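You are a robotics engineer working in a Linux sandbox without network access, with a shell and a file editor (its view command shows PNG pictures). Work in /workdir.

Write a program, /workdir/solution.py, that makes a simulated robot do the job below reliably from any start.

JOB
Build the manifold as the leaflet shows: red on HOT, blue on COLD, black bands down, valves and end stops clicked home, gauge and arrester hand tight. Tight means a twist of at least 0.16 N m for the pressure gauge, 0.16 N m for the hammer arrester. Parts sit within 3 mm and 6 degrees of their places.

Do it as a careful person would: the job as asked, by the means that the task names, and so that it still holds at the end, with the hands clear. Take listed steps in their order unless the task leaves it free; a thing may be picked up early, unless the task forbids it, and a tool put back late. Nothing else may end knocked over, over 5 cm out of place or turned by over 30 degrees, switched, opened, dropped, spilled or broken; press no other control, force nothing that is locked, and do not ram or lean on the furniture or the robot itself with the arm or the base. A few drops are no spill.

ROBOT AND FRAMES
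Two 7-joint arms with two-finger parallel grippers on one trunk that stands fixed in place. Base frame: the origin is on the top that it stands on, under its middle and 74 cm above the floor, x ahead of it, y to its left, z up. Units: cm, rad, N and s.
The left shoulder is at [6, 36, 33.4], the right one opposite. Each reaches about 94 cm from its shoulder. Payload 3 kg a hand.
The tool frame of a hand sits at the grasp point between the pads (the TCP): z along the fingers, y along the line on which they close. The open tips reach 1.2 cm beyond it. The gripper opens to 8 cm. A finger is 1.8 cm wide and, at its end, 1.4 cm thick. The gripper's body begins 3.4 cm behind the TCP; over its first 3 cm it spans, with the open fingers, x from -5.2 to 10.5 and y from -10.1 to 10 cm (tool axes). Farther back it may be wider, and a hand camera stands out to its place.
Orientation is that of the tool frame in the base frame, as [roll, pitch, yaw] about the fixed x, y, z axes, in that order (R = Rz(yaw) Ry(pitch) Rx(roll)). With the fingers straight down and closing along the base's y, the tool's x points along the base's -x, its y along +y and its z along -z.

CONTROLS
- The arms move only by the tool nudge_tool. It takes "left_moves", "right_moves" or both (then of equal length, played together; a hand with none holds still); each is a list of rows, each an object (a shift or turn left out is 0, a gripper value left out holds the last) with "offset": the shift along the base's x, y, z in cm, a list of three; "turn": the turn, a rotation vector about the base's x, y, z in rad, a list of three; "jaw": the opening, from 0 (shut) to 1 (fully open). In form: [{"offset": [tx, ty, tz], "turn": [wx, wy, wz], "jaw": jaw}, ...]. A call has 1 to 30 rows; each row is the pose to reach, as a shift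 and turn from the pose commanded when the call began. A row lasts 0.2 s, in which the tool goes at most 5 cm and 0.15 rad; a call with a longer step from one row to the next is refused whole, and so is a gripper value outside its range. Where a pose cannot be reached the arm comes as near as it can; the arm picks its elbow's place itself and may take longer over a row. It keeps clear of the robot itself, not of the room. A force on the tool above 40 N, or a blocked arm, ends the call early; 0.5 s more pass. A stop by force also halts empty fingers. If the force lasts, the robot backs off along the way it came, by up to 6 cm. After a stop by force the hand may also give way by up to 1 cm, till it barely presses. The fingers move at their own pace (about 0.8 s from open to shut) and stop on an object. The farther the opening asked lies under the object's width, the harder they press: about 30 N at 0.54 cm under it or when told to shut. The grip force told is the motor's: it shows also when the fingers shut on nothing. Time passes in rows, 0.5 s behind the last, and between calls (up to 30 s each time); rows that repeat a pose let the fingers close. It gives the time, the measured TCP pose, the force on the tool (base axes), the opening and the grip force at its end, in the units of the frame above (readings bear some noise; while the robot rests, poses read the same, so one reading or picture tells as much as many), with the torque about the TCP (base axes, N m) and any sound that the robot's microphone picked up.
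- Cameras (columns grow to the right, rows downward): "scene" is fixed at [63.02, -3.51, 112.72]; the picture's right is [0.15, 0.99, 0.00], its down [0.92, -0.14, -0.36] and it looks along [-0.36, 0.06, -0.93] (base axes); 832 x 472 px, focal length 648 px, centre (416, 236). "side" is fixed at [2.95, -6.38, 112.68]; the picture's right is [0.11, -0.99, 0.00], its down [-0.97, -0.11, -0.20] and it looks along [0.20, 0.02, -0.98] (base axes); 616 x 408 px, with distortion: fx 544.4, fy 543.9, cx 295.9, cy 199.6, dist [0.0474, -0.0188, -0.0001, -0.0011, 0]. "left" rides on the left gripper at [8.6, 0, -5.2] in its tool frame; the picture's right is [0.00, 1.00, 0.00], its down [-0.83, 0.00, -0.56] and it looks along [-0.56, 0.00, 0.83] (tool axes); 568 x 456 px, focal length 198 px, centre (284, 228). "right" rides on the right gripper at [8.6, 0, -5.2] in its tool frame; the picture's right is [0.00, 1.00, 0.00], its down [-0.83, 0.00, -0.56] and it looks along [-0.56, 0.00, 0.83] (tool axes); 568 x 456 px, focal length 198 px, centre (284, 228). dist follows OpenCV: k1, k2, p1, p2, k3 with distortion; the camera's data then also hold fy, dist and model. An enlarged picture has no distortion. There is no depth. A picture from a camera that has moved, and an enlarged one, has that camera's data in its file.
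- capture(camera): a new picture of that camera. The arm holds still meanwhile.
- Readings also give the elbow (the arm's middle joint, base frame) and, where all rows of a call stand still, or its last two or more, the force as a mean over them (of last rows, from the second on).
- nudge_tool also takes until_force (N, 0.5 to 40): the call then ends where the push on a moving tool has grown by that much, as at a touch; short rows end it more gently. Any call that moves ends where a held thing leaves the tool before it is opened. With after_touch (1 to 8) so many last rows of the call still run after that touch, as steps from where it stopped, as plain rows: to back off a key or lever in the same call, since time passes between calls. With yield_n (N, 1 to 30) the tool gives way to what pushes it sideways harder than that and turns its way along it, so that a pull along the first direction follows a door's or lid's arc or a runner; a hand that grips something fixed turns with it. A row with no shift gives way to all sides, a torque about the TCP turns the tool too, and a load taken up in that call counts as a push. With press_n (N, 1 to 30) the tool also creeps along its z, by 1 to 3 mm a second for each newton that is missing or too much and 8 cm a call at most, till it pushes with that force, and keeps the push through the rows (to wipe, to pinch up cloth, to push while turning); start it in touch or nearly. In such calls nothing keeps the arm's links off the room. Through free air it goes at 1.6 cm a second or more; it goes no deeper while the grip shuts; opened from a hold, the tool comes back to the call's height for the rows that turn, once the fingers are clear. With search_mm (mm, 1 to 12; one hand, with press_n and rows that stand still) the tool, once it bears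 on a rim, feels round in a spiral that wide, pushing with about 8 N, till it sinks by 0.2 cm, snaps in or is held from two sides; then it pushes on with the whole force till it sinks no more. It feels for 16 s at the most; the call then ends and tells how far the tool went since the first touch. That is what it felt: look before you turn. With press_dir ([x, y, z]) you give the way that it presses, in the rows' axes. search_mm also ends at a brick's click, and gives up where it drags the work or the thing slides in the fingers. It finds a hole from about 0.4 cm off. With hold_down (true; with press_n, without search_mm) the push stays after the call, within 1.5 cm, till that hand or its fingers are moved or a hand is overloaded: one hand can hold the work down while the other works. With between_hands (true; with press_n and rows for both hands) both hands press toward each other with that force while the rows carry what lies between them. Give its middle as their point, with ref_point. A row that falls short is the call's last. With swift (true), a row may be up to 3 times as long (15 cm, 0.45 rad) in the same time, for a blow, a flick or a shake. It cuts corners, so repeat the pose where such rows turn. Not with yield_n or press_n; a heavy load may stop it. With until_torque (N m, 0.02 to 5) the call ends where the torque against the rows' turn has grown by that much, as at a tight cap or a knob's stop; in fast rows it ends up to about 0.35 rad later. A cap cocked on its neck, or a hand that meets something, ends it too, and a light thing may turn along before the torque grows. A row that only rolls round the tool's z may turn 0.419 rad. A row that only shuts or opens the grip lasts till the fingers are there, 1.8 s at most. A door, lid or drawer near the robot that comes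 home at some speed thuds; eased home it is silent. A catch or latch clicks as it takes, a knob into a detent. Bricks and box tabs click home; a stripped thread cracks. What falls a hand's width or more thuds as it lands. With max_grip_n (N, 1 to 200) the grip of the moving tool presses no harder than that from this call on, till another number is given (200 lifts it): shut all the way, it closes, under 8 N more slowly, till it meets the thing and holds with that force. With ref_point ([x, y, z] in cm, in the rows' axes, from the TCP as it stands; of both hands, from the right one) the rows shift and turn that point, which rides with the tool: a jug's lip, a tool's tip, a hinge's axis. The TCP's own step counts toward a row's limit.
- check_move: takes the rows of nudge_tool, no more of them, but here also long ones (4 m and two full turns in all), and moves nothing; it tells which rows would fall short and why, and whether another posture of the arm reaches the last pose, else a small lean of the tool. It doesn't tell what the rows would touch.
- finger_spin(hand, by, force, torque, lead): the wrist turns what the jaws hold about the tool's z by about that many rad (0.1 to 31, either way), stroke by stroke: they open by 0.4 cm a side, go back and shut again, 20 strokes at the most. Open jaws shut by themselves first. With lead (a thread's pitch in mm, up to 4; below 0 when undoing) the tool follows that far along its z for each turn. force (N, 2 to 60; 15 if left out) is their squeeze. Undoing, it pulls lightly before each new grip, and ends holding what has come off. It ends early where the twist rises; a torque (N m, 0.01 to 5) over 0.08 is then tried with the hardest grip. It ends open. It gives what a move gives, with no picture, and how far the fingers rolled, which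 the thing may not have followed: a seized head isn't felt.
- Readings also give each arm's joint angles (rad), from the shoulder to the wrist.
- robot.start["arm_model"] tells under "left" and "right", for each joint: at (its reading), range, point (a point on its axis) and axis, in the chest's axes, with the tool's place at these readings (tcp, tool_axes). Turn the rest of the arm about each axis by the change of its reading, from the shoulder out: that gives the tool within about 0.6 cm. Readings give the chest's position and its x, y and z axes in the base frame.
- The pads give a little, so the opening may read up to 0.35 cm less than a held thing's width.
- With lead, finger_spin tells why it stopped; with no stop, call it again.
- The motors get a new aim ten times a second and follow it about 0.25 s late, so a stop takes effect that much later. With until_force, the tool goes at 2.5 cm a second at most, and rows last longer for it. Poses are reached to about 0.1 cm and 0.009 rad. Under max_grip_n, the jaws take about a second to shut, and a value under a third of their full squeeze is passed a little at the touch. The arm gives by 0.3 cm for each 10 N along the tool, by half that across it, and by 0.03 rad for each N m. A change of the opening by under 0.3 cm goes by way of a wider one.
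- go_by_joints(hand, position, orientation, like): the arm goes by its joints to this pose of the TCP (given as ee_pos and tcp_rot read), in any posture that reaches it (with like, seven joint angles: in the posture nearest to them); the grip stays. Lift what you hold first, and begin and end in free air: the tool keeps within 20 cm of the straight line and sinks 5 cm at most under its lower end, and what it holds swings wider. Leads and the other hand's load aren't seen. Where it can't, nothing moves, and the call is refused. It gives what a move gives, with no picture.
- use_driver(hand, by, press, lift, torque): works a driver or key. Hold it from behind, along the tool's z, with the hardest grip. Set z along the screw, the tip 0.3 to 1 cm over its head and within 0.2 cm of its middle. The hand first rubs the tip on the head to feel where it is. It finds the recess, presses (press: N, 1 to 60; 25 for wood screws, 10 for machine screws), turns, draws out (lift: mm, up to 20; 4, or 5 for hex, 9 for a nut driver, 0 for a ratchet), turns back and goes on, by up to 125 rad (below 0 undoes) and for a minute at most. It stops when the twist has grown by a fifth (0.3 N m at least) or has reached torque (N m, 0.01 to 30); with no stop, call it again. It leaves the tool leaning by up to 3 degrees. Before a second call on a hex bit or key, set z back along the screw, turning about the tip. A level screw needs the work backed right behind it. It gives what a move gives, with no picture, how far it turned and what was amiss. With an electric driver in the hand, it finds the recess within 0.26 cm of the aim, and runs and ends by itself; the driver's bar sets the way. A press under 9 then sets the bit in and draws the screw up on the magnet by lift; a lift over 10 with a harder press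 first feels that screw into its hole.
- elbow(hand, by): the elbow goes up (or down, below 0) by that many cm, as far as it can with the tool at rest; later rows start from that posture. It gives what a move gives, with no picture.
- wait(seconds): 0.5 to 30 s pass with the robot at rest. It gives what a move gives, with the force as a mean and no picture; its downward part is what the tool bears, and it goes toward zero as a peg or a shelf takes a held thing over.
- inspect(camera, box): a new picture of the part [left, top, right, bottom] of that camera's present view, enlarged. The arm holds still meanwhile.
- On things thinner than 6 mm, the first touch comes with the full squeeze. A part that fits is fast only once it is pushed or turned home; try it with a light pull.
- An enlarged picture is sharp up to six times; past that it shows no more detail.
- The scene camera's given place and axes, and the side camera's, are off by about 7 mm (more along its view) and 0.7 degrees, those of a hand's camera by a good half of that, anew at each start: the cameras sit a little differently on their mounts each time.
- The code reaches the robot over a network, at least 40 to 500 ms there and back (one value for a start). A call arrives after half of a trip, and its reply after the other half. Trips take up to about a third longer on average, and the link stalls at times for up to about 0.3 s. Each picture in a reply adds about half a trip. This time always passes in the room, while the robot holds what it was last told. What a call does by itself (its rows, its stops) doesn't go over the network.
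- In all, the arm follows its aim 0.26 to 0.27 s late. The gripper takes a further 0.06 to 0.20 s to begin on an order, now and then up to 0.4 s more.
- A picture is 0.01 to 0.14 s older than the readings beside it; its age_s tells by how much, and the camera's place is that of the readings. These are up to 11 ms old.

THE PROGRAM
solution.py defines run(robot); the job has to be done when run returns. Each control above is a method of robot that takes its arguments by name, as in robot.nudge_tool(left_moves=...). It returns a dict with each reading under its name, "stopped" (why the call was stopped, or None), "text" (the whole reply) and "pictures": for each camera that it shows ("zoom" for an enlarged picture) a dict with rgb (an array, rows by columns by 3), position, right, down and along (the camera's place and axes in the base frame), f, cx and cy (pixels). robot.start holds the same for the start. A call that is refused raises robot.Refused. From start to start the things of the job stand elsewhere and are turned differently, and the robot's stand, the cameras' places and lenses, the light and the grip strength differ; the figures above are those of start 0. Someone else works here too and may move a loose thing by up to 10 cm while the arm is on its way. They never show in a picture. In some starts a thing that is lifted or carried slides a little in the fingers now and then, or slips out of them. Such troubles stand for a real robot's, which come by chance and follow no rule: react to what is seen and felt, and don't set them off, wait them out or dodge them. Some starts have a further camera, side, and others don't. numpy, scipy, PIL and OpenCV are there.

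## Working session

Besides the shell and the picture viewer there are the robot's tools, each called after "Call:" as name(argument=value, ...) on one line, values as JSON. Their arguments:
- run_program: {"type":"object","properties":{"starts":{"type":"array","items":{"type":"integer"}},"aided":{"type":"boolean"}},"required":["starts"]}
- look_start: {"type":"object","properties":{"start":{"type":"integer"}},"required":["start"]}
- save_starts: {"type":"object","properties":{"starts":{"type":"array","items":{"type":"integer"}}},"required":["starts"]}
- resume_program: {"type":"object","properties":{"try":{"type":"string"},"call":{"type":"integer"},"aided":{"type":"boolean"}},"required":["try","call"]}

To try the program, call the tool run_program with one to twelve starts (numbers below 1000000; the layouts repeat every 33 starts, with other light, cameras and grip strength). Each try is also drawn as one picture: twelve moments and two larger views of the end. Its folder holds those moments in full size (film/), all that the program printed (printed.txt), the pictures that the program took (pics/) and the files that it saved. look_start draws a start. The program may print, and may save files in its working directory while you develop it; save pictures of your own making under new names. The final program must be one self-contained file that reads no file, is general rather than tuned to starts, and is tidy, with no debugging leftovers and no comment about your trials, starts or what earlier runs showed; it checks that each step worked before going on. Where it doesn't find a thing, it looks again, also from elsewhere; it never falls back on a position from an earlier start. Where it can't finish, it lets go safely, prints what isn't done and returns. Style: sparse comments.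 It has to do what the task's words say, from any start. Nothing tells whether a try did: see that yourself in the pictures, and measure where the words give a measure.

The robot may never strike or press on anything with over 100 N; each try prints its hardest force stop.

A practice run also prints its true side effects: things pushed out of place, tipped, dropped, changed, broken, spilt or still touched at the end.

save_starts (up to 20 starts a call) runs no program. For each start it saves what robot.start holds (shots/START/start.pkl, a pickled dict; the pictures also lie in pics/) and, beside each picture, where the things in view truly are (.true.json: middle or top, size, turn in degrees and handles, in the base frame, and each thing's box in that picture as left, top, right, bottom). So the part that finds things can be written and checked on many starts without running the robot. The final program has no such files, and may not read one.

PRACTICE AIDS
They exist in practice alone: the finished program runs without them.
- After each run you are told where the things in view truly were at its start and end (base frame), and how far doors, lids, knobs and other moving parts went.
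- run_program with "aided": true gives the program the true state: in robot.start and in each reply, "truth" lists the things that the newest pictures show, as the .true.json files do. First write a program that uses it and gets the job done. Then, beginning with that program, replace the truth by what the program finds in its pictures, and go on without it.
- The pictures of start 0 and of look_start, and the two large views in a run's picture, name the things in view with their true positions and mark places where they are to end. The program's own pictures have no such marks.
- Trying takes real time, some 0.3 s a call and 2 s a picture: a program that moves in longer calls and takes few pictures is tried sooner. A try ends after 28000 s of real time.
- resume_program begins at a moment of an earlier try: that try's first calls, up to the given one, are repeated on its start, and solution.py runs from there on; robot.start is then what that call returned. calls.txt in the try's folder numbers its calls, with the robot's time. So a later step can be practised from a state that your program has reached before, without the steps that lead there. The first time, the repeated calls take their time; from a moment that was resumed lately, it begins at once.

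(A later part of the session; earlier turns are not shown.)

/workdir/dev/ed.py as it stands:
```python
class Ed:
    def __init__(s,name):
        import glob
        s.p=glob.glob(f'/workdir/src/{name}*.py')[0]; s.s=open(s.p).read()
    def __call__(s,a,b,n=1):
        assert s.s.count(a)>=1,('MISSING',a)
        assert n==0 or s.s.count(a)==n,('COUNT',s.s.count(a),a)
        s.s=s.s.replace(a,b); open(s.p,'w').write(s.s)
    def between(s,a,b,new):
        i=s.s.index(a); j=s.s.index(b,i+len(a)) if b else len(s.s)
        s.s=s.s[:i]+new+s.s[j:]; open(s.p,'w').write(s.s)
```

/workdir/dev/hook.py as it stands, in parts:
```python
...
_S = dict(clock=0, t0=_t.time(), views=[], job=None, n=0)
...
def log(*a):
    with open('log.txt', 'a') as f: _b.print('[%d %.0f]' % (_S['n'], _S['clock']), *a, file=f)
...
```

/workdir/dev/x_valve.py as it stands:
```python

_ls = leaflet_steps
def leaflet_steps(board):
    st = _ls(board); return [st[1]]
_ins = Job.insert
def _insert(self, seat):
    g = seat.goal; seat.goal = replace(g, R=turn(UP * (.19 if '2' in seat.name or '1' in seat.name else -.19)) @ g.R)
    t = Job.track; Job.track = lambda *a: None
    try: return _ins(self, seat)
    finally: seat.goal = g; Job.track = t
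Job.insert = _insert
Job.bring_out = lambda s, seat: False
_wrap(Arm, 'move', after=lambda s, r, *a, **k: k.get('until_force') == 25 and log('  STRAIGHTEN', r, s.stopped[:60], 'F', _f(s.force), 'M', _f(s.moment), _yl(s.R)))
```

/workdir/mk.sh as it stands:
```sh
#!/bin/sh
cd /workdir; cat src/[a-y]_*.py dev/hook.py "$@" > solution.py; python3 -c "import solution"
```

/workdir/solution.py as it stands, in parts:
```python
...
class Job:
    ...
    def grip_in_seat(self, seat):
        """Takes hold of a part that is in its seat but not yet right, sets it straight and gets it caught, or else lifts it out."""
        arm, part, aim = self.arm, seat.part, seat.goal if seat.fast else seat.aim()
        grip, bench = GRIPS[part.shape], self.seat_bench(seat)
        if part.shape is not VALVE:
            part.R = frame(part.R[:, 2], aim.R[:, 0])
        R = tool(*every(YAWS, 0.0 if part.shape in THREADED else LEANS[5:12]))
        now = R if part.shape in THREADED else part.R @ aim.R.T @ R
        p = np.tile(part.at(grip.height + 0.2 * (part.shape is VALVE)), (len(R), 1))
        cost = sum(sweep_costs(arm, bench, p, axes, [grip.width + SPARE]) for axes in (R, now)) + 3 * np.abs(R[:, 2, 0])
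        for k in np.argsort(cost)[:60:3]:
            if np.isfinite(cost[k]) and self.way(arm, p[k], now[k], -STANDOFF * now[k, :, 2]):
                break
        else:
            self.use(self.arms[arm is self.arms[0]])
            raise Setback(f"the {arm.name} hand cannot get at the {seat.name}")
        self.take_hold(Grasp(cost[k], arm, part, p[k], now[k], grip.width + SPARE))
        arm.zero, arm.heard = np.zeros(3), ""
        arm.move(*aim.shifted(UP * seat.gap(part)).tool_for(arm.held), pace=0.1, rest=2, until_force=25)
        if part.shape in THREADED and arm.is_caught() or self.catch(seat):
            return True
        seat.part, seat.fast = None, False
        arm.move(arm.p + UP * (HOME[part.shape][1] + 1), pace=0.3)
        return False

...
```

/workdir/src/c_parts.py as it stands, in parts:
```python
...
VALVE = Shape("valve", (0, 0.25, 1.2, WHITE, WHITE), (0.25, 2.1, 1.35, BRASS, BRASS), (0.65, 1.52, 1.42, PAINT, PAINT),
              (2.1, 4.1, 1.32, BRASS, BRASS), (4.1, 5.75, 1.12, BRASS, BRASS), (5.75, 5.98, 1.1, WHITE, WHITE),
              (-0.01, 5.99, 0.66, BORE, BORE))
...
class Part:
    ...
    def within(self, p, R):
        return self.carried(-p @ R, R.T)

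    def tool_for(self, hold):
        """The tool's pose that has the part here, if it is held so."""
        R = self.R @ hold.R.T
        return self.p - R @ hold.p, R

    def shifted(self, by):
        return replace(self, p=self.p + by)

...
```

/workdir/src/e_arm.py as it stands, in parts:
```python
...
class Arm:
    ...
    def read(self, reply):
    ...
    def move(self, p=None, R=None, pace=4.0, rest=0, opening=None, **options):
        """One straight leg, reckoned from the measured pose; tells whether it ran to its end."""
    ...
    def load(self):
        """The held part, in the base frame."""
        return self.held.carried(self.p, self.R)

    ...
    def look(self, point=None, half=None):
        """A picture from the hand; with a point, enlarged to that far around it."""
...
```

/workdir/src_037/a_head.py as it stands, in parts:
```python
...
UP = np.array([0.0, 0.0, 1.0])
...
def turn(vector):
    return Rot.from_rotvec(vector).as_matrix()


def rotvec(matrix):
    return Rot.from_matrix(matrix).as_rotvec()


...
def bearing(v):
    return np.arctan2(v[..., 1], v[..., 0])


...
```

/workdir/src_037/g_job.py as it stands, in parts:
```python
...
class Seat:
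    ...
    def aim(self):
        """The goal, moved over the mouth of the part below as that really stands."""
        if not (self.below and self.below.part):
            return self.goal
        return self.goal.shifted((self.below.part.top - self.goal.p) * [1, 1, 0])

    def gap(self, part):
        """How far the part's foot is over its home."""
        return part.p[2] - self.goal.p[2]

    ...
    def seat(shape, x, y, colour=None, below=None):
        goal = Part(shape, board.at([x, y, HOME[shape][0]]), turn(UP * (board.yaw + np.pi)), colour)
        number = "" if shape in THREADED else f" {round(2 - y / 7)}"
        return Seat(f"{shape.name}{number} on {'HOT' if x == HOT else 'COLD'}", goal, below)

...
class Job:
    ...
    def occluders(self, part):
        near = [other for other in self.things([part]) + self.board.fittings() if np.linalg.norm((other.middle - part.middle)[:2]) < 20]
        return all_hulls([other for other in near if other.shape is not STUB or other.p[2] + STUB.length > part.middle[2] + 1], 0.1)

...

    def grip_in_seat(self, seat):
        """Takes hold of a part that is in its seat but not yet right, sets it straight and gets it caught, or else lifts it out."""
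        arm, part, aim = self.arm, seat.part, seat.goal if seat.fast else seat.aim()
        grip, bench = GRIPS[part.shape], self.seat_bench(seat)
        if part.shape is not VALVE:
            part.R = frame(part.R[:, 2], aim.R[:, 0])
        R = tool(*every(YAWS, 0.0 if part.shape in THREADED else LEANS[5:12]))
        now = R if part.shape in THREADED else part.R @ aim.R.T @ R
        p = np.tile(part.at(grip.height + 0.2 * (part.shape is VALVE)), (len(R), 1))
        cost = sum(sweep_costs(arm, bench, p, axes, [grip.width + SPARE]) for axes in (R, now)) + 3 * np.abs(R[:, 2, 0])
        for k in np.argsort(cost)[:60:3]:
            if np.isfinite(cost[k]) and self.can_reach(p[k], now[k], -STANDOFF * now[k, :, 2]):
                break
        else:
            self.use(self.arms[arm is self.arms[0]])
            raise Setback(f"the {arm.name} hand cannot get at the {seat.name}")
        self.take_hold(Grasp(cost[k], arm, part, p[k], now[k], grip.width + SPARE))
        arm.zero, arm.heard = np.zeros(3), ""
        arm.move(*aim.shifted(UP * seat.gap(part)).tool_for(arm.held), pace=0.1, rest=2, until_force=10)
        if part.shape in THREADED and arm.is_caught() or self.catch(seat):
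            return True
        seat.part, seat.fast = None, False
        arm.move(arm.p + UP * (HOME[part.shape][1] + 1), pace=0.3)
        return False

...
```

Call:
run_program(starts=[8,15,16,12,25,27], aided=true)

```text
start 8: the program ran to its end; ended at 541 s after 430 calls; force stops 0; side effects: none; picture: runs/039_start8/film.png
truly, at the start (base frame, cm): red riser pipe middle [50.0, -34.5, 4.8], turned -90.0 degrees; blue riser pipe middle [50.0, -27.5, 4.8], turned -90.0 degrees; blue riser pipe middle [50.0, -20.5, 4.8], turned -90.0 degrees; red riser pipe middle [42.5, -34.5, 4.8], turned -90.0 degrees; blue riser pipe middle [42.5, -27.5, 4.8], turned -90.0 degrees; red riser pipe middle [42.5, -20.5, 4.8], turned -90.0 degrees; red stop valve middle [28.5, 39.0, 3.9], turned -90.0 degrees; blue stop valve middle [28.5, 32.0, 3.9], turned -90.0 degrees; blue stop valve middle [28.5, 25.0, 3.9], turned -90.0 degrees; red stop valve middle [34.7, 39.9, 3.9], turned 117.0 degrees; blue stop valve middle [37.8, 32.8, 3.9], turned -32.0 degrees; red stop valve middle [36.0, 25.0, 3.9], turned -90.0 degrees; push-fit end stop middle [11.8, -15.8, 1.3], turned -87.0 degrees; push-fit end stop middle [29.6, -30.4, 2.2], turned -166.0 degrees; push-fit end stop middle [18.4, -30.7, 1.3], turned 109.0 degrees; push-fit end stop middle [34.0, -20.5, 2.2], turned -90.0 degrees
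truly, at the end (base frame, cm): red riser pipe middle [50.0, -34.5, 4.8], turned -90.0 degrees; blue riser pipe middle [50.0, -27.5, 4.8], turned -90.0 degrees; blue riser pipe middle [50.0, -20.5, 4.8], turned -90.0 degrees; red riser pipe middle [42.5, -34.5, 4.8], turned -90.0 degrees; blue riser pipe middle [42.5, -27.5, 4.8], turned -90.0 degrees; red riser pipe middle [42.5, -20.5, 4.8], turned -90.0 degrees; red stop valve middle [41.8, -8.5, 10.8], turned -90.0 degrees; blue stop valve middle [28.5, 32.0, 3.9], turned -90.0 degrees; blue stop valve middle [28.5, 25.0, 3.9], turned -90.0 degrees; red stop valve middle [41.8, -1.6, 10.7], turned -82.0 degrees; blue stop valve middle [37.8, 32.8, 3.9], turned -33.0 degrees; red stop valve middle [41.8, 5.5, 10.8], turned -88.0 degrees; push-fit end stop middle [11.8, -15.8, 1.3], turned -87.0 degrees; push-fit end stop middle [29.6, -30.4, 2.2], turned -166.0 degrees; push-fit end stop middle [18.4, -30.7, 1.3], turned 109.0 degrees; push-fit end stop middle [34.0, -20.5, 2.2], turned -90.0 degrees
Not done: valve 2 on HOT

start 15: the program ran to its end; ended at 568 s after 388 calls; force stops 0; side effects: none; picture: runs/039_start15/film.png
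truly, at the start (base frame, cm): red riser pipe middle [45.0, -34.5, 4.8], turned -90.0 degrees; blue riser pipe middle [45.0, -27.5, 4.8], turned -90.0 degrees; blue riser pipe middle [45.0, -20.5, 4.8], turned -90.0 degrees; red riser pipe middle [37.5, -34.5, 4.8], turned -90.0 degrees; blue riser pipe middle [37.5, -27.5, 4.8], turned -90.0 degrees; red riser pipe middle [37.5, -20.5, 4.8], turned -90.0 degrees; red stop valve middle [23.5, 39.0, 3.9], turned -90.0 degrees; blue stop valve middle [23.5, 32.0, 3.9], turned -90.0 degrees; blue stop valve middle [23.5, 25.0, 3.9], turned -90.0 degrees; red stop valve middle [33.1, 38.9, 3.9], turned -170.0 degrees; blue stop valve middle [31.0, 32.0, 3.9], turned -90.0 degrees; red stop valve middle [31.0, 25.0, 3.9], turned -90.0 degrees; push-fit end stop middle [21.9, -17.4, 2.2], turned -77.0 degrees; push-fit end stop middle [23.8, -28.4, 2.2], turned -75.0 degrees; push-fit end stop middle [24.5, -41.4, 2.2], turned 167.0 degrees; push-fit end stop middle [45.1, -16.9, 2.2], turned 95.0 degrees
truly, at the end (base frame, cm): red riser pipe middle [45.0, -34.5, 4.8], turned -90.0 degrees; blue riser pipe middle [45.0, -27.5, 4.8], turned -90.0 degrees; blue riser pipe middle [45.0, -20.5, 4.8], turned -90.0 degrees; red riser pipe middle [37.5, -34.5, 4.8], turned -90.0 degrees; blue riser pipe middle [37.5, -27.5, 4.8], turned -90.0 degrees; red riser pipe middle [37.5, -20.5, 4.8], turned -90.0 degrees; red stop valve middle [36.8, -8.5, 10.7], turned -91.0 degrees; blue stop valve middle [23.5, 32.0, 3.9], turned -90.0 degrees; blue stop valve middle [23.5, 25.0, 3.9], turned -90.0 degrees; red stop valve middle [36.8, -1.6, 10.8], turned -85.0 degrees; blue stop valve middle [31.0, 32.0, 3.9], turned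 -90.0 degrees; red stop valve middle [36.8, 5.5, 10.8], turned -90.0 degrees; push-fit end stop middle [21.9, -17.4, 2.2], turned -77.0 degrees; push-fit end stop middle [23.8, -28.4, 2.2], turned -75.0 degrees; push-fit end stop middle [24.5, -41.4, 2.2], turned 167.0 degrees; push-fit end stop middle [45.1, -16.9, 2.2], turned 95.0 degrees
The manifold is built.

start 16: the program ran to its end; ended at 470 s after 341 calls; force stops 0; side effects: none; picture: runs/039_start16/film.png
truly, at the start (base frame, cm): red riser pipe middle [50.0, -39.5, 4.8], turned -90.0 degrees; blue riser pipe middle [50.0, -32.5, 4.8], turned -90.0 degrees; blue riser pipe middle [50.0, -25.5, 4.8], turned -90.0 degrees; red riser pipe middle [42.5, -39.5, 4.8], turned -90.0 degrees; blue riser pipe middle [42.5, -32.5, 4.8], turned -90.0 degrees; red riser pipe middle [42.5, -25.5, 4.8], turned -90.0 degrees; red stop valve middle [28.5, 34.0, 3.9], turned -90.0 degrees; blue stop valve middle [28.5, 27.0, 3.9], turned -90.0 degrees; blue stop valve middle [28.5, 20.0, 3.9], turned -90.0 degrees; red stop valve middle [38.6, 34.5, 3.9], turned 159.0 degrees; blue stop valve middle [36.0, 27.0, 3.9], turned -90.0 degrees; red stop valve middle [36.0, 20.0, 3.9], turned -90.0 degrees; push-fit end stop middle [27.5, -25.5, 2.2], turned -90.0 degrees; push-fit end stop middle [27.5, -32.5, 2.2], turned -90.0 degrees; push-fit end stop middle [22.3, -35.9, 2.2], turned -70.0 degrees; push-fit end stop middle [38.2, -25.8, 2.2], turned -90.0 degrees
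truly, at the end (base frame, cm): red riser pipe middle [50.0, -39.5, 4.8], turned -90.0 degrees; blue riser pipe middle [50.0, -32.5, 4.8], turned -90.0 degrees; blue riser pipe middle [50.0, -25.5, 4.8], turned -90.0 degrees; red riser pipe middle [42.5, -39.5, 4.8], turned -90.0 degrees; blue riser pipe middle [42.5, -32.5, 4.8], turned -90.0 degrees; red riser pipe middle [42.5, -25.5, 4.8], turned -90.0 degrees; red stop valve middle [41.8, -13.5, 10.7], turned -90.0 degrees; blue stop valve middle [28.5, 27.0, 3.9], turned -90.0 degrees; blue stop valve middle [28.5, 20.0, 3.9], turned -90.0 degrees; red stop valve middle [41.8, -6.5, 10.7], turned -90.0 degrees; blue stop valve middle [36.0, 27.0, 3.9], turned -90.0 degrees; red stop valve middle [41.8, 0.5, 10.8], turned -90.0 degrees; push-fit end stop middle [27.5, -25.5, 2.2], turned -90.0 degrees; push-fit end stop middle [27.5, -32.5, 2.2], turned -90.0 degrees; push-fit end stop middle [22.3, -35.9, 2.2], turned -70.0 degrees; push-fit end stop middle [38.2, -25.8, 2.2], turned -90.0 degrees
The manifold is built.

start 12: the program ran to its end; ended at 549 s after 415 calls; force stops 0; side effects: none; picture: runs/039_start12/film.png
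truly, at the start (base frame, cm): red riser pipe middle [50.0, -39.5, 4.8], turned -90.0 degrees; blue riser pipe middle [50.0, -32.5, 4.8], turned -90.0 degrees; blue riser pipe middle [50.0, -25.5, 4.8], turned -90.0 degrees; red riser pipe middle [42.5, -39.5, 4.8], turned -90.0 degrees; blue riser pipe middle [42.5, -32.5, 4.8], turned -90.0 degrees; red riser pipe middle [42.5, -25.5, 4.8], turned -90.0 degrees; red stop valve middle [25.3, 33.5, 3.9], turned 4.0 degrees; blue stop valve middle [28.3, 26.1, 3.9], turned 82.0 degrees; blue stop valve middle [28.5, 20.0, 3.9], turned -90.0 degrees; red stop valve middle [36.0, 34.0, 3.9], turned -90.0 degrees; blue stop valve middle [35.2, 25.9, 3.9], turned -51.0 degrees; red stop valve middle [37.9, 18.8, 3.9], turned 139.0 degrees; push-fit end stop middle [27.5, -25.5, 2.2], turned -90.0 degrees; push-fit end stop middle [27.5, -32.5, 2.2], turned -90.0 degrees; push-fit end stop middle [17.1, -43.0, 1.3], turned -72.0 degrees; push-fit end stop middle [35.1, -22.5, 2.2], turned 21.0 degrees
truly, at the end (base frame, cm): red riser pipe middle [50.0, -39.5, 4.8], turned -90.0 degrees; blue riser pipe middle [50.0, -32.5, 4.8], turned -90.0 degrees; blue riser pipe middle [50.0, -25.5, 4.8], turned -90.0 degrees; red riser pipe middle [42.5, -39.5, 4.8], turned -90.0 degrees; blue riser pipe middle [42.5, -32.5, 4.8], turned -90.0 degrees; red riser pipe middle [42.5, -25.5, 4.8], turned -90.0 degrees; red stop valve middle [41.8, -13.5, 10.7], turned -90.0 degrees; blue stop valve middle [28.3, 26.1, 3.9], turned 82.0 degrees; blue stop valve middle [28.5, 20.0, 3.9], turned -90.0 degrees; red stop valve middle [41.8, -6.6, 10.7], turned -84.0 degrees; blue stop valve middle [35.2, 25.9, 3.9], turned -51.0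 degrees; red stop valve middle [41.8, 0.5, 10.7], turned -90.0 degrees; push-fit end stop middle [27.5, -25.5, 2.2], turned -90.0 degrees; push-fit end stop middle [27.5, -32.5, 2.2], turned -90.0 degrees; push-fit end stop middle [17.1, -43.0, 1.3], turned -72.0 degrees; push-fit end stop middle [35.1, -22.5, 2.2], turned 21.0 degrees
valve 2 on HOT: the valve slipped out of the fingers
The manifold is built.

start 25: the program ran to its end; ended at 496 s after 346 calls; force stops 0; side effects: none; picture: runs/039_start25/film.png
truly, at the start (base frame, cm): red riser pipe middle [50.0, -34.5, 4.8], turned -90.0 degrees; blue riser pipe middle [50.0, -27.5, 4.8], turned -90.0 degrees; blue riser pipe middle [50.0, -20.5, 4.8], turned -90.0 degrees; red riser pipe middle [42.5, -34.5, 4.8], turned -90.0 degrees; blue riser pipe middle [42.5, -27.5, 4.8], turned -90.0 degrees; red riser pipe middle [42.5, -20.5, 4.8], turned -90.0 degrees; red stop valve middle [28.5, 39.0, 3.9], turned -90.0 degrees; blue stop valve middle [28.5, 32.0, 3.9], turned -90.0 degrees; blue stop valve middle [28.5, 25.0, 3.9], turned -90.0 degrees; red stop valve middle [36.0, 39.0, 3.9], turned -90.0 degrees; blue stop valve middle [36.0, 32.0, 3.9], turned -90.0 degrees; red stop valve middle [36.0, 25.0, 3.9], turned -90.0 degrees; push-fit end stop middle [29.9, -22.4, 2.2], turned -127.0 degrees; push-fit end stop middle [22.6, -26.7, 2.2], turned 68.0 degrees; push-fit end stop middle [24.6, -43.2, 1.3], turned 8.0 degrees; push-fit end stop middle [37.3, -19.3, 2.2], turned 87.0 degrees
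truly, at the end (base frame, cm): red riser pipe middle [50.0, -34.5, 4.8], turned -90.0 degrees; blue riser pipe middle [50.0, -27.5, 4.8], turned -90.0 degrees; blue riser pipe middle [50.0, -20.5, 4.8], turned -90.0 degrees; red riser pipe middle [42.5, -34.5, 4.8], turned -90.0 degrees; blue riser pipe middle [42.5, -27.5, 4.8], turned -90.0 degrees; red riser pipe middle [42.5, -20.5, 4.8], turned -90.0 degrees; red stop valve middle [41.8, -8.5, 10.7], turned -91.0 degrees; blue stop valve middle [28.5, 32.0, 3.9], turned -90.0 degrees; blue stop valve middle [28.5, 25.0, 3.9], turned -90.0 degrees; red stop valve middle [41.8, -1.5, 10.7], turned -90.0 degrees; blue stop valve middle [36.0, 32.0, 3.9], turned -90.0 degrees; red stop valve middle [41.8, 5.5, 10.8], turned -90.0 degrees; push-fit end stop middle [29.9, -22.4, 2.2], turned -127.0 degrees; push-fit end stop middle [22.6, -26.7, 2.2], turned 68.0 degrees; push-fit end stop middle [24.6, -43.2, 1.3], turned 8.0 degrees; push-fit end stop middle [37.3, -19.3, 2.2], turned 87.0 degrees
The manifold is built.

start 27: the program ran to its end; ended at 471 s after 342 calls; force stops 0; side effects: none; picture: runs/039_start27/film.png
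truly, at the start (base frame, cm): red riser pipe middle [50.0, -34.5, 4.8], turned -90.0 degrees; blue riser pipe middle [50.0, -27.5, 4.8], turned -90.0 degrees; blue riser pipe middle [50.0, -20.5, 4.8], turned -90.0 degrees; red riser pipe middle [42.5, -34.5, 4.8], turned -90.0 degrees; blue riser pipe middle [42.5, -27.5, 4.8], turned -90.0 degrees; red riser pipe middle [42.5, -20.5, 4.8], turned -90.0 degrees; red stop valve middle [28.5, 39.0, 3.9], turned -90.0 degrees; blue stop valve middle [28.5, 32.0, 3.9], turned -90.0 degrees; blue stop valve middle [28.5, 25.0, 3.9], turned -90.0 degrees; red stop valve middle [40.0, 38.8, 3.9], turned -31.0 degrees; blue stop valve middle [35.9, 30.8, 3.9], turned -158.0 degrees; red stop valve middle [37.8, 24.3, 3.9], turned -176.0 degrees; push-fit end stop middle [21.8, -14.8, 2.2], turned 157.0 degrees; push-fit end stop middle [24.6, -26.4, 2.2], turned 27.0 degrees; push-fit end stop middle [21.7, -37.3, 2.2], turned 147.0 degrees; push-fit end stop middle [36.0, -17.1, 2.2], turned 169.0 degrees
truly, at the end (base frame, cm): red riser pipe middle [50.0, -34.5, 4.8], turned -90.0 degrees; blue riser pipe middle [50.0, -27.5, 4.8], turned -90.0 degrees; blue riser pipe middle [50.0, -20.5, 4.8], turned -90.0 degrees; red riser pipe middle [42.5, -34.5, 4.8], turned -90.0 degrees; blue riser pipe middle [42.5, -27.5, 4.8], turned -90.0 degrees; red riser pipe middle [42.5, -20.5, 4.8], turned -90.0 degrees; red stop valve middle [41.8, -8.5, 10.7], turned -90.0 degrees; blue stop valve middle [28.5, 32.0, 3.9], turned -90.0 degrees; blue stop valve middle [28.5, 25.0, 3.9], turned -90.0 degrees; red stop valve middle [41.8, 5.5, 10.7], turned -90.0 degrees; blue stop valve middle [35.9, 30.8, 3.9], turned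 -158.0 degrees; red stop valve middle [41.8, -1.5, 10.8], turned -90.0 degrees; push-fit end stop middle [21.8, -14.8, 2.2], turned 157.0 degrees; push-fit end stop middle [24.6, -26.4, 2.2], turned 27.0 degrees; push-fit end stop middle [21.7, -37.3, 2.2], turned 147.0 degrees; push-fit end stop middle [36.0, -17.1, 2.2], turned 169.0 degrees
The manifold is built.
```

```bash
cd /workdir; for s in 8 15 12; do echo == $s; grep -v "confirm\|search\|board" runs/039_start$s/log.txt | cut -c1-210 | tail -52; done
```

```text
== 8
[280 349]   joints left -0.00,-0.16,0.81,2.45,0.17,0.81,0.33 38.30,2.42,23.96 y-0.35 l0.01 roll 1.24
[281 349] inspect v37 valve 1 on HOT True d 0.00,-0.01,0.06 r 0.52,-0.08,12.94 m0.79 | T -0.01,-0.12,0.12 y-77 t0
[281 349] inspect v37 valve 2 on HOT True d -0.01,0.01,0.01 r 0.17,-0.26,7.06 m0.79 | T -0.02,-0.12,0.02 y-82 t0
[281 349] inspect v37 valve 3 on HOT True d -0.00,-0.02,0.08 r 0.36,-0.10,-10.64 m0.81 | T -0.02,0.08,0.12 y-100 t1
[282 349] GRASP left rval(42.31,5.53,7.74 m0.79) y-1.43 l0.01 cost 0.0 open 3.7
[292 363]   held rval(0.01,0.00,5.68 ax 0.00,-0.00,-1.00 m0.94) w 2.4
[293 365]   STRAIGHTEN True  F 2.00,-1.40,-0.39 M -0.01,-0.14,-0.04 y-1.62 l-0.00
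[294 366]   press_home True 2.00,-1.40,-0.39 -0.02,-0.03,0.09
[297 369] GRASP left rval(42.32,-1.46,7.69 m0.79) y-1.53 l0.00 cost 0.3 open 3.7
[309 384]   held rval(-0.01,0.00,5.60 ax 0.00,-0.00,-1.00 m0.93) w 2.38
[310 386]   STRAIGHTEN True  F 2.23,0.48,0.02 M -0.02,-0.10,-0.05 y-1.63 l0.00
[311 387]   press_home True 2.23,0.48,0.02 -0.03,0.03,0.03
[314 390] GRASP left rval(42.33,-8.49,7.76 m0.81) y-1.84 l0.01 cost 1.4 open 3.7
[317 393]   joints left 0.11,0.32,0.81,2.09,-0.32,0.85,-0.73 42.15,-8.62,21.37 y-1.84 l0.00 roll -0.16
[324 402]   held rval(0.01,0.00,5.64 ax 0.00,-0.00,-1.00 m0.93) w 2.37
[325 404]   STRAIGHTEN True  F -2.36,0.41,0.23 M 0.05,0.10,-0.08 y-1.64 l-0.00
[327 407]   press_home True -2.36,0.41,0.23 -0.03,-0.00,0.07
[342 424] inspect v46 valve 1 on HOT True d -0.01,0.02,0.07 r -0.45,-0.09,11.75 m0.82 | T -0.03,-0.11,0.12 y-79 t1
[342 424] inspect v46 valve 2 on HOT True d 0.00,-0.03,-0.01 r 0.09,-0.43,7.83 m0.84 | T -0.04,-0.11,0.02 y-82 t0
[342 424] inspect v46 valve 3 on HOT True d -0.01,0.02,0.07 r -0.20,-0.22,1.12 m0.83 | T -0.04,-0.01,0.12 y-90 t0
[343 424] GRASP left rval(42.33,5.51,7.75 m0.82) y-1.37 l-0.01 cost 0.0 open 3.7
[355 440]   held rval(-0.01,0.00,5.66 ax -0.00,0.00,-1.00 m0.93) w 2.37
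[356 441]   STRAIGHTEN True  F -2.21,0.27,0.72 M -0.03,0.10,0.02 y-1.56 l-0.00
[357 443]   press_home True -2.21,0.27,0.72 -0.04,-0.07,0.07
[360 447] GRASP left rval(42.36,-1.51,7.67 m0.84) y-1.52 l0.00 cost 0.3 open 3.7
[369 459]   stopped: stopped in row 3 (left hand): the held thing left the tool; the commanded pose is now the measured one
[370 460]   held rval(-0.01,-0.00,5.61 ax 0.01,0.00,-1.00 m0.94) w 2.36
[371 461]   STRAIGHTEN True  F -1.15,-1.38,0.13 M -0.04,0.04,-0.06 y-1.64 l0.00
[372 462]   press_home True -1.15,-1.38,0.13 -0.04,-0.06,-0.01
[382 474]   joints left 0.36,-0.60,0.86,2.76,0.26,0.50,-2.51 26.25,-1.56,28.16 y2.79 l0.44 roll -1.42
[387 479]   joints left -0.38,-0.14,0.99,2.30,0.15,0.93,-1.58 46.36,6.42,28.01 y-2.10 l-0.00 roll -0.68
[388 479]   track -0.05,-0.02,0.00 -0.0013
[388 479] inspect v53 valve 1 on HOT True d 0.01,-0.01,0.04 r 0.17,0.25,2.76 m0.82 | T 0.00,0.00,0.12 y-88 t0
[388 479] inspect v53 valve 2 on HOT True d 0.01,-0.02,-0.03 r 0.44,0.57,7.95 m0.80 | T 0.01,-0.10,0.02 y-82 t0
[388 479] inspect v53 valve 3 on HOT True d 0.01,0.02,0.04 r -0.12,0.40,-0.03 m0.82 | T 0.01,0.00,0.12 y-90 t0
[389 479] GRASP left rval(42.27,-1.50,7.65 m0.80) y-1.52 l0.01 cost 0.3 open 3.7
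[392 483]   joints left -0.29,0.21,1.10,2.28,-0.26,0.80,-0.53 42.38,-1.57,21.28 y-1.52 l0.01 roll 0.07
[401 495]   held rval(0.01,-0.00,5.60 ax 0.00,0.00,-1.00 m0.93) w 2.38
[402 496]   STRAIGHTEN True  F 2.50,-0.23,0.36 M 0.03,-0.13,-0.04 y-1.62 l0.00
[405 501]   press_home True 2.50,-0.23,0.36 -0.01,-0.04,-0.02
[411 510]   unwind left -0.90,-0.51,0.45,2.24,0.22,1.38,-0.55
[412 512]    -> -0.36,-0.45,0.01,2.24,0.01,1.36,-0.36
[415 517]   joints left -0.20,-0.06,1.05,2.37,0.08,0.81,1.15 38.47,-1.51,23.88 y0.35 l0.01 roll 1.99
[420 526]   joints left -0.37,0.15,1.15,2.13,-0.17,0.95,-2.62 46.41,-1.51,27.96 y2.79 l0.01 roll -1.96
[425 532]   joints left -0.42,-0.60,1.11,2.47,0.62,1.06,-0.78 38.30,6.41,28.04 y-1.05 l-0.00 roll 0.48
[426 532] inspect v58 valve 1 on HOT True d 0.00,-0.01,0.07 r 0.43,0.09,1.49 m0.81 | T -0.03,-0.00,0.12 y-88 t0
[426 532] inspect v58 valve 2 on HOT True d 0.01,-0.02,-0.00 r 0.20,0.17,7.73 m0.81 | T -0.02,-0.10,0.02 y-82 t0
[426 532] inspect v58 valve 3 on HOT True d -0.00,0.03,0.09 r -0.17,-0.05,0.85 m0.83 | T -0.01,-0.00,0.12 y-90 t0
[429 539]   unwind left -0.99,-0.54,0.52,2.24,0.26,1.39,-0.58
[430 540]    -> -0.37,-0.46,0.02,2.25,0.00,1.35,-0.34
[430 540] PRINT Not done: valve 2 on HOT
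[430 540] end
== 15
[172 255] GRASP left rval(33.14,38.39,0.90 m0.79) y1.13 l0.45 cost 2.8 open 3.7
[182 270]   held rval(-2.38,0.00,5.06 ax 0.43,-0.00,-0.90 m0.99) w 2.34
[191 284]   hold v30 True d -0.13,0.00,0.27 -0.04,-0.25,-0.02 m0.98 y2.73 l0.45
[213 317]   insert valve 2 on HOT True -0.05,-0.00,-0.09
[216 321] GRASP left rval(23.97,39.01,0.90 m0.74) y-0.26 l0.75 cost 4.6 open 3.7
[220 330]   joints left -0.77,-0.04,0.82,2.75,-0.13,1.16,-0.13 29.25,37.56,12.44 y-0.27 l0.75 roll 0.51
[227 341]   held rval(-3.75,-0.00,4.24 ax 0.68,0.00,-0.74 m0.89) w 2.32
[233 351]   joints left 0.15,0.84,0.91,1.61,-0.23,1.62,0.68 37.52,-8.51,17.47 y-0.47 l0.74 roll 1.29
[235 351]   hold v34 True d -0.06,0.00,-0.10 0.13,-1.72,-0.12 m0.81 y-0.47 l0.74
[240 360]   touch 37.39,-8.51,9.79 F -0.17,1.12,0.11
[257 384]   insert valve 3 on HOT True 0.05,-0.04,0.09
[262 391]   joints left -0.37,-0.31,1.21,2.33,0.36,0.97,-0.44 37.32,-1.52,27.99 y-1.05 l0.00 roll 0.61
[266 396]   joints left -0.17,-0.30,0.85,2.43,0.28,0.93,-1.61 41.30,6.46,28.09 y-2.09 l-0.00 roll -0.61
[271 402]   joints left -0.33,-0.57,1.21,2.52,0.67,0.96,0.04 33.35,2.43,24.02 y-0.35 l-0.00 roll 1.32
[272 402]   track 0.02,-0.03,0.00 0.0007
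[272 402] inspect v37 valve 1 on HOT True d 0.02,-0.01,0.11 r 0.45,0.71,13.27 m0.79 | T 0.00,-0.09,0.12 y-78 t1
[272 402] inspect v37 valve 2 on HOT True d -0.02,0.01,0.13 r -0.06,-0.50,12.04 m0.80 | T -0.02,-0.09,0.12 y-78 t0
[272 402] inspect v37 valve 3 on HOT True d 0.02,-0.01,0.07 r 0.12,0.73,-11.20 m0.87 | T -0.04,0.11,0.02 y-101 t1
[273 402] GRASP left rval(37.28,5.50,7.79 m0.79) y-1.51 l0.01 cost 0.0 open 3.7
[276 408]   joints left -0.28,-0.27,1.07,2.55,0.35,0.77,-1.00 37.41,5.48,21.45 y-1.51 l0.01 roll 0.05
[283 419]   held rval(-0.02,0.00,5.62 ax 0.00,-0.00,-1.00 m0.94) w 2.37
[284 420]   STRAIGHTEN True  F -1.22,-0.66,0.37 M -0.04,0.01,-0.04 y-1.71 l0.00
[288 426]   press_home True -1.22,-0.66,0.37 -0.01,-0.01,0.10
[291 429] GRASP left rval(37.32,-1.50,7.81 m0.80) y-1.54 l-0.00 cost 0.3 open 3.7
[294 433]   joints left -0.66,-0.15,1.54,2.41,0.21,0.74,-0.81 37.21,-1.49,21.31 y-1.54 l-0.00 roll 0.13
[301 444]   held rval(0.04,-0.00,5.58 ax -0.00,-0.00,-1.00 m0.91) w 2.35
[302 446]   STRAIGHTEN True  F 0.28,-1.18,0.06 M -0.06,-0.07,0.03 y-1.71 l-0.00
[307 453]   press_home True 0.28,-1.18,0.06 -0.01,0.05,0.14
[310 457] GRASP left rval(37.33,-8.51,7.75 m0.87) y-1.85 l-0.00 cost 1.4 open 3.7
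[313 460]   joints left -1.12,-0.33,2.04,2.19,0.40,0.85,-1.19 37.56,-8.54,21.41 y-1.86 l-0.00 roll -0.12
[320 471]   held rval(-0.03,0.00,5.66 ax 0.00,-0.00,-1.00 m0.94) w 2.35
[321 473]   STRAIGHTEN True  F -0.84,-0.18,0.21 M 0.02,0.07,0.00 y-1.66 l0.01
[321 473]   press_home True -0.84,-0.18,0.21 -0.06,0.07,0.08
[327 483]   unwind left -0.89,-0.51,0.44,2.24,0.21,1.39,-0.54
[328 485]    -> -0.36,-0.46,0.01,2.25,0.01,1.36,-0.35
[341 502] inspect v46 valve 1 on HOT True d -0.01,-0.00,0.09 r 0.30,-0.48,7.24 m0.79 | T -0.05,0.01,0.12 y-83 t0
[341 502] inspect v46 valve 2 on HOT True d 0.01,-0.01,0.09 r 0.19,-0.29,7.26 m0.78 | T -0.05,-0.09,0.12 y-83 t0
[341 502] inspect v46 valve 3 on HOT True d -0.02,-0.02,-0.03 r 0.96,-0.48,-0.75 m0.81 | T -0.14,0.01,0.02 y-91 t1
[342 502] GRASP left rval(37.36,5.50,7.77 m0.79) y-1.44 l0.00 cost 0.0 open 3.7
[352 517]   held rval(0.07,0.00,5.55 ax -0.00,-0.00,-1.00 m0.93) w 2.39
[353 518]   STRAIGHTEN True  F -2.29,-0.08,0.81 M -0.03,0.16,0.02 y-1.55 l-0.00
[354 521]   press_home True -2.29,-0.08,0.81 -0.08,0.05,0.08
[357 525] GRASP left rval(37.37,-1.51,7.77 m0.78) y-1.62 l0.00 cost 0.3 open 3.7
[367 539]   held rval(-0.07,0.00,5.51 ax 0.00,-0.00,-1.00 m0.91) w 2.34
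[368 541]   STRAIGHTEN True  F -3.37,0.46,0.80 M -0.02,0.08,0.10 y-1.74 l0.01
[369 542]   press_home True -3.37,0.46,0.80 -0.02,0.02,0.07
[384 559]   track -0.06,0.01,0.00 -0.0013
[384 559] inspect v53 valve 1 on HOT True d 0.01,0.02,0.07 r 0.07,0.61,1.50 m0.85 | T 0.03,0.00,0.12 y-90 t0
[384 559] inspect v53 valve 2 on HOT True d 0.02,-0.02,0.09 r 0.65,0.71,4.10 m0.82 | T 0.02,-0.10,0.12 y-85 t1
[384 559] inspect v53 valve 3 on HOT True d -0.01,-0.03,-0.02 r 0.57,-0.27,-1.37 m0.82 | T 0.01,0.00,0.02 y-91 t1
[388 568] PRINT The manifold is built.
[388 568] end
== 12
[98 128]    -> -0.37,-0.46,0.02,2.25,0.01,1.35,-0.35
[117 152] GRASP left rval(37.64,18.40,0.90 m0.78) y-2.27 l0.00 cost 0.3 open 3.7
[127 166]   held rval(-0.04,-0.00,5.41 ax 0.01,0.00,-1.00 m0.75) w 2.38
[136 176]   hold v26 True d -0.03,-0.01,0.02 -0.01,-0.41,0.39 m0.69 y0.21 l0.01
[163 213]   insert valve 1 on HOT True 0.02,-0.00,0.01
[166 217] GRASP left rval(36.51,33.98,0.90 m0.75) y-0.44 l0.15 cost 1.3 open 3.7
[176 232]   held rval(-0.83,-0.00,5.36 ax 0.15,0.00,-0.99 m0.83) w 2.35
[177 234]   stopped: stopped in row 5 (left hand): the held thing left the tool; the commanded pose is now the measured one
[177 234] PRINT valve 2 on HOT: the valve slipped out of the fingers
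[194 256] GRASP left rval(36.64,33.97,0.90 m0.76) y-0.61 l0.15 cost 1.3 open 3.7
[205 272]   held rval(-0.83,-0.00,5.38 ax 0.15,-0.00,-0.99 m0.84) w 2.36
[213 280]   hold v35 True d 0.01,0.00,0.08 -0.25,0.10,1.59 m0.75 y-0.22 l0.15
[233 308]   insert valve 2 on HOT True 0.09,-0.00,0.02
[236 311] GRASP left rval(25.36,33.98,0.90 m0.74) y-0.26 l0.60 cost 3.7 open 3.7
[246 327]   held rval(-3.20,-0.00,4.69 ax 0.56,0.00,-0.83 m0.86) w 2.34
[255 336]   hold v39 True d 0.02,-0.00,0.08 -0.01,0.32,-0.01 m0.88 y-2.12 l0.59
[277 367]   insert valve 3 on HOT True 0.02,-0.00,-0.03
[293 387] inspect v42 valve 1 on HOT True d 0.02,0.00,0.05 r -0.34,0.37,10.31 m0.80 | T -0.01,-0.11,0.03 y-79 t0
[293 387] inspect v42 valve 2 on HOT True d 0.02,0.01,0.06 r 0.00,1.50,10.95 m0.81 | T 0.01,-0.11,0.13 y-80 t1
[293 387] inspect v42 valve 3 on HOT True d 0.01,-0.00,0.03 r 0.16,0.15,-12.67 m0.79 | T 0.03,0.09,0.03 y-102 t1
[294 387] GRASP left rval(42.31,0.49,7.73 m0.80) y-1.48 l-0.01 cost 0.0 open 3.7
[305 403]   held rval(0.03,-0.00,5.64 ax 0.00,0.00,-1.00 m0.94) w 2.38
[306 405]   STRAIGHTEN True  F -0.32,-0.09,0.22 M -0.04,0.02,-0.05 y-1.64 l0.00
[306 405]   press_home True -0.32,-0.09,0.22 0.01,-0.06,0.03
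[309 408] GRASP left rval(42.23,-6.49,7.74 m0.81) y-1.47 l0.00 cost 1.1 open 3.7
[319 422]   held rval(0.02,0.00,5.59 ax 0.00,-0.00,-1.00 m0.92) w 2.38
[320 423]   STRAIGHTEN True  F 0.48,0.09,0.02 M -0.01,-0.09,-0.05 y-1.63 l-0.00
[320 423]   press_home True 0.48,0.09,0.02 0.01,0.06,0.08
[323 426] GRASP left rval(42.27,-13.49,7.71 m0.79) y-1.79 l0.00 cost 2.3 open 3.7
[333 440]   held rval(-0.01,-0.00,5.59 ax -0.00,0.00,-1.00 m0.93) w 2.36
[334 441]   STRAIGHTEN True  F 0.19,0.67,0.04 M -0.01,0.03,-0.04 y-1.57 l-0.00
[334 441]   press_home True 0.19,0.67,0.04 0.04,-0.04,-0.00
[350 459] inspect v51 valve 1 on HOT True d -0.00,-0.01,-0.05 r 0.27,-0.19,9.82 m0.79 | T -0.01,-0.11,0.03 y-80 t0
[350 459] inspect v51 valve 2 on HOT True d 0.00,-0.00,0.02 r -0.01,0.33,9.35 m0.78 | T 0.01,-0.11,0.03 y-80 t0
[350 459] inspect v51 valve 3 on HOT True d 0.01,-0.00,-0.02 r 0.30,0.04,-5.86 m0.78 | T 0.02,-0.01,0.03 y-97 t0
[351 459] GRASP left rval(42.31,0.51,7.63 m0.79) y-1.40 l0.00 cost 0.0 open 3.7
[362 475]   held rval(0.03,-0.00,5.55 ax 0.00,-0.00,-1.00 m0.93) w 2.4
[363 476]   STRAIGHTEN True  F -3.26,0.39,0.62 M -0.02,0.10,0.11 y-1.55 l-0.00
[364 478]   press_home True -3.26,0.39,0.62 0.00,-0.03,-0.06
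[367 482] GRASP left rval(42.28,-6.50,7.70 m0.78) y-1.58 l-0.00 cost 1.1 open 3.7
[377 496]   held rval(-0.03,0.00,5.60 ax -0.00,-0.00,-1.00 m0.92) w 2.34
[378 497]   STRAIGHTEN True  F -0.55,0.91,2.64 M 0.00,0.02,0.05 y-1.72 l0.00
[379 498]   press_home True -0.55,0.91,2.64 0.01,-0.01,0.03
[382 502] GRASP left rval(42.28,-13.48,7.66 m0.78) y-1.76 l0.01 cost 2.3 open 3.7
[392 516]   held rval(0.03,-0.00,5.58 ax 0.00,0.00,-1.00 m0.94) w 2.38
[393 517]   STRAIGHTEN True  F 1.75,-0.44,0.07 M -0.02,-0.06,-0.07 y-1.64 l0.00
[394 518]   press_home True 1.75,-0.44,0.07 0.03,0.02,-0.01
[411 542] inspect v60 valve 1 on HOT True d 0.01,-0.02,-0.02 r 0.70,0.28,-0.31 m0.81 | T -0.01,0.02,0.03 y-90 t1
[411 542] inspect v60 valve 2 on HOT True d 0.00,-0.02,0.02 r 0.53,0.11,5.07 m0.85 | T -0.01,-0.08,0.03 y-84 t1
[411 542] inspect v60 valve 3 on HOT True d 0.01,0.02,0.00 r -0.34,0.19,-0.67 m0.79 | T -0.00,0.02,0.03 y-90 t0
[415 549] PRINT The manifold is built.
[415 549] end
```

```bash
cd /workdir; grep -n "^def \|^class " src/*.py | cut -c1-150; sed -n '/^def true_handle/,/^def [a-su-z]/p' src/c_parts.py
```

```text
src/a_head.py:17:def unit(v):
src/a_head.py:22:def turn(vector):
src/a_head.py:26:def rotvec(matrix):
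src/a_head.py:30:def wrap(angle):
src/a_head.py:34:def heading(angle):
src/a_head.py:38:def bearing(v):
src/a_head.py:42:def frame(z, x):
src/a_head.py:49:def swing(a, b):
src/a_head.py:54:def every(*values):
src/a_head.py:59:def box(low, high, grow=0.0):
src/a_head.py:63:def tool(yaw, lean=0.0):
src/b_view.py:8:def ramp(x, low, high):
src/b_view.py:12:def chroma(rgb):
src/b_view.py:17:def hand_boxes(width, grow=0.0):
src/b_view.py:26:class Camera:
src/b_view.py:38:class View:
src/b_view.py:108:def sample(image, uv):
src/b_view.py:116:def plane(low, high, step, z):
src/b_view.py:121:def ring(inner, outer, step):
src/c_parts.py:4:class Shape:
src/c_parts.py:66:def spread(mask, count):
src/c_parts.py:92:class Part:
src/c_parts.py:164:class Search:
src/c_parts.py:286:def all_hulls(parts, grow=0.0):
src/c_parts.py:290:def settle(guess, views, others, ground):
src/c_parts.py:307:def dress(part, views):
src/c_parts.py:322:def true_handle(part, views, others, ground):
src/c_parts.py:332:def edge_offsets(part, view, reach, hidden, ground):
src/c_parts.py:356:def refine(part, views, others, ground, give, axes=np.eye(3), reach=0.4):
src/c_parts.py:379:def likeness(poses, views, others):
src/c_parts.py:400:def hiding(part, view, others):
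src/c_parts.py:404:def behind_part(hull, part, view):
src/d_board.py:23:class Board:
src/d_board.py:43:def find_board(view):
src/d_board.py:62:def stub_centre(view, guess, reach):
src/d_board.py:84:def calibrate(views, board):
src/d_board.py:114:def find_leaflet(views, board):
src/e_arm.py:10:class Setback(Exception):
src/e_arm.py:18:class Stuck(Exception):
src/e_arm.py:22:class Arm:
src/e_arm.py:220:def along(poses):
src/e_arm.py:227:def hand_skin():
src/e_arm.py:239:def hand_points(*widths):
src/e_arm.py:244:def ride(points, p, R):
src/e_arm.py:248:class Bench:
src/f_plan.py:5:class Grip:
src/f_plan.py:23:class Grasp:
src/f_plan.py:32:def sweep_costs(arm, bench, p, R, widths):
src/f_plan.py:46:def viewpoints(arm, target, bench, eyes, count):
src/f_plan.py:64:def upright_lean(axis):
src/f_plan.py:69:def seat_costs(arm, goal, bench):
src/f_plan.py:78:def with_leeway(cost, shape):
src/f_plan.py:83:def pad_contact(grip, foot, axis):
src/f_plan.py:89:def hand_choices(arm, part, plain):
src/f_plan.py:109:def grasps(arm, part, bench, seating, plain=True, worst=SHIFT):
src/f_plan.py:155:def resting_places(arm, bench, board):
src/g_job.py:11:class Seat:
src/g_job.py:41:def leaflet_steps(board):
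src/g_job.py:55:class Job:
src/g_job.py:568:def grounded(part):
src/g_job.py:575:def run(robot):
def true_handle(part, views, others, ground):
    """A valve turned a little, to where the edges of its handle show."""
    for _ in range(2 * (part.shape is VALVE)):
        guess = Part(HANDLE, np.array([2.2, -1.5, 3.1]), frame([0, 1, 0], UP)).carried(part.p, part.R)
        handle = refine(guess, views, others, ground, (0.15, 0.3, 0.03, 0.01, 0.01, 0.15), part.R, 0.3).within(part.p, part.R)
        if handle.match > (0.55 if len(views) < 3 else 0.3):
            part = replace(part, R=part.R @ turn(UP * (0.8 * bearing(handle.middle) + 0.2 * (bearing(handle.R[:, 2]) - np.pi / 2))))
    return part


def edge_offsets(part, view, reach, hidden, ground):
```

```bash
cd /workdir; cat > /tmp/e.py <<'EOF'
exec(open('/workdir/dev/ed.py').read())
e=Ed('g_')
e("""        arm.move(*aim.shifted(UP * seat.gap(part)).tool_for(arm.held), pace=0.1, rest=2, until_force=25)
""","""        self.set_straight(part, aim.shifted(UP * seat.gap(part)))
""")
e("""    def grip_in_seat(self, seat):""","""    def set_straight(self, part, aim):
        \"\"\"Brings the gripped part in line with the aim. A valve creeps round in the pads meanwhile, so its handle is watched.\"\"\"
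        arm = self.arm
        for _ in range(7):
            off = rotvec(arm.load.R @ aim.R.T)[2]
            stage = replace(aim, R=turn(UP * (off - np.clip(off, -0.1, 0.1))) @ aim.R)
            if not arm.move(*stage.tool_for(arm.held), pace=0.1, rest=2, until_force=25) or part.shape is not VALVE:
                break
            seen = true_handle(arm.load, [arm.look(part.middle, 5)], self.occluders(part), self.ground)
            arm.held = seen.within(arm.p, arm.R)
            if abs(rotvec(seen.R @ aim.R.T)[2]) < 0.025:
                break

    def grip_in_seat(self, seat):""")
EOF
python3 /tmp/e.py; cat >> dev/x_valve.py <<'EOF'
_th = true_handle
def true_handle(part, views, others, ground):
    r = _th(part, views, others, ground)
    if len(views) == 1 and r.p[2] < 8 and r.p[2] > 7: log('   handle %.1f -> %.1f' % (np.degrees(bearing(-part.R[:, 0])), np.degrees(bearing(-r.R[:, 0]))), [t['yaw'] for t in _S.get('truth', []) if 'centre' in t and np.linalg.norm(t['centre'] - r.middle) < 1.5])
    return r
EOF
./mk.sh dev/x_valve.py
```

```text
(no output)
```

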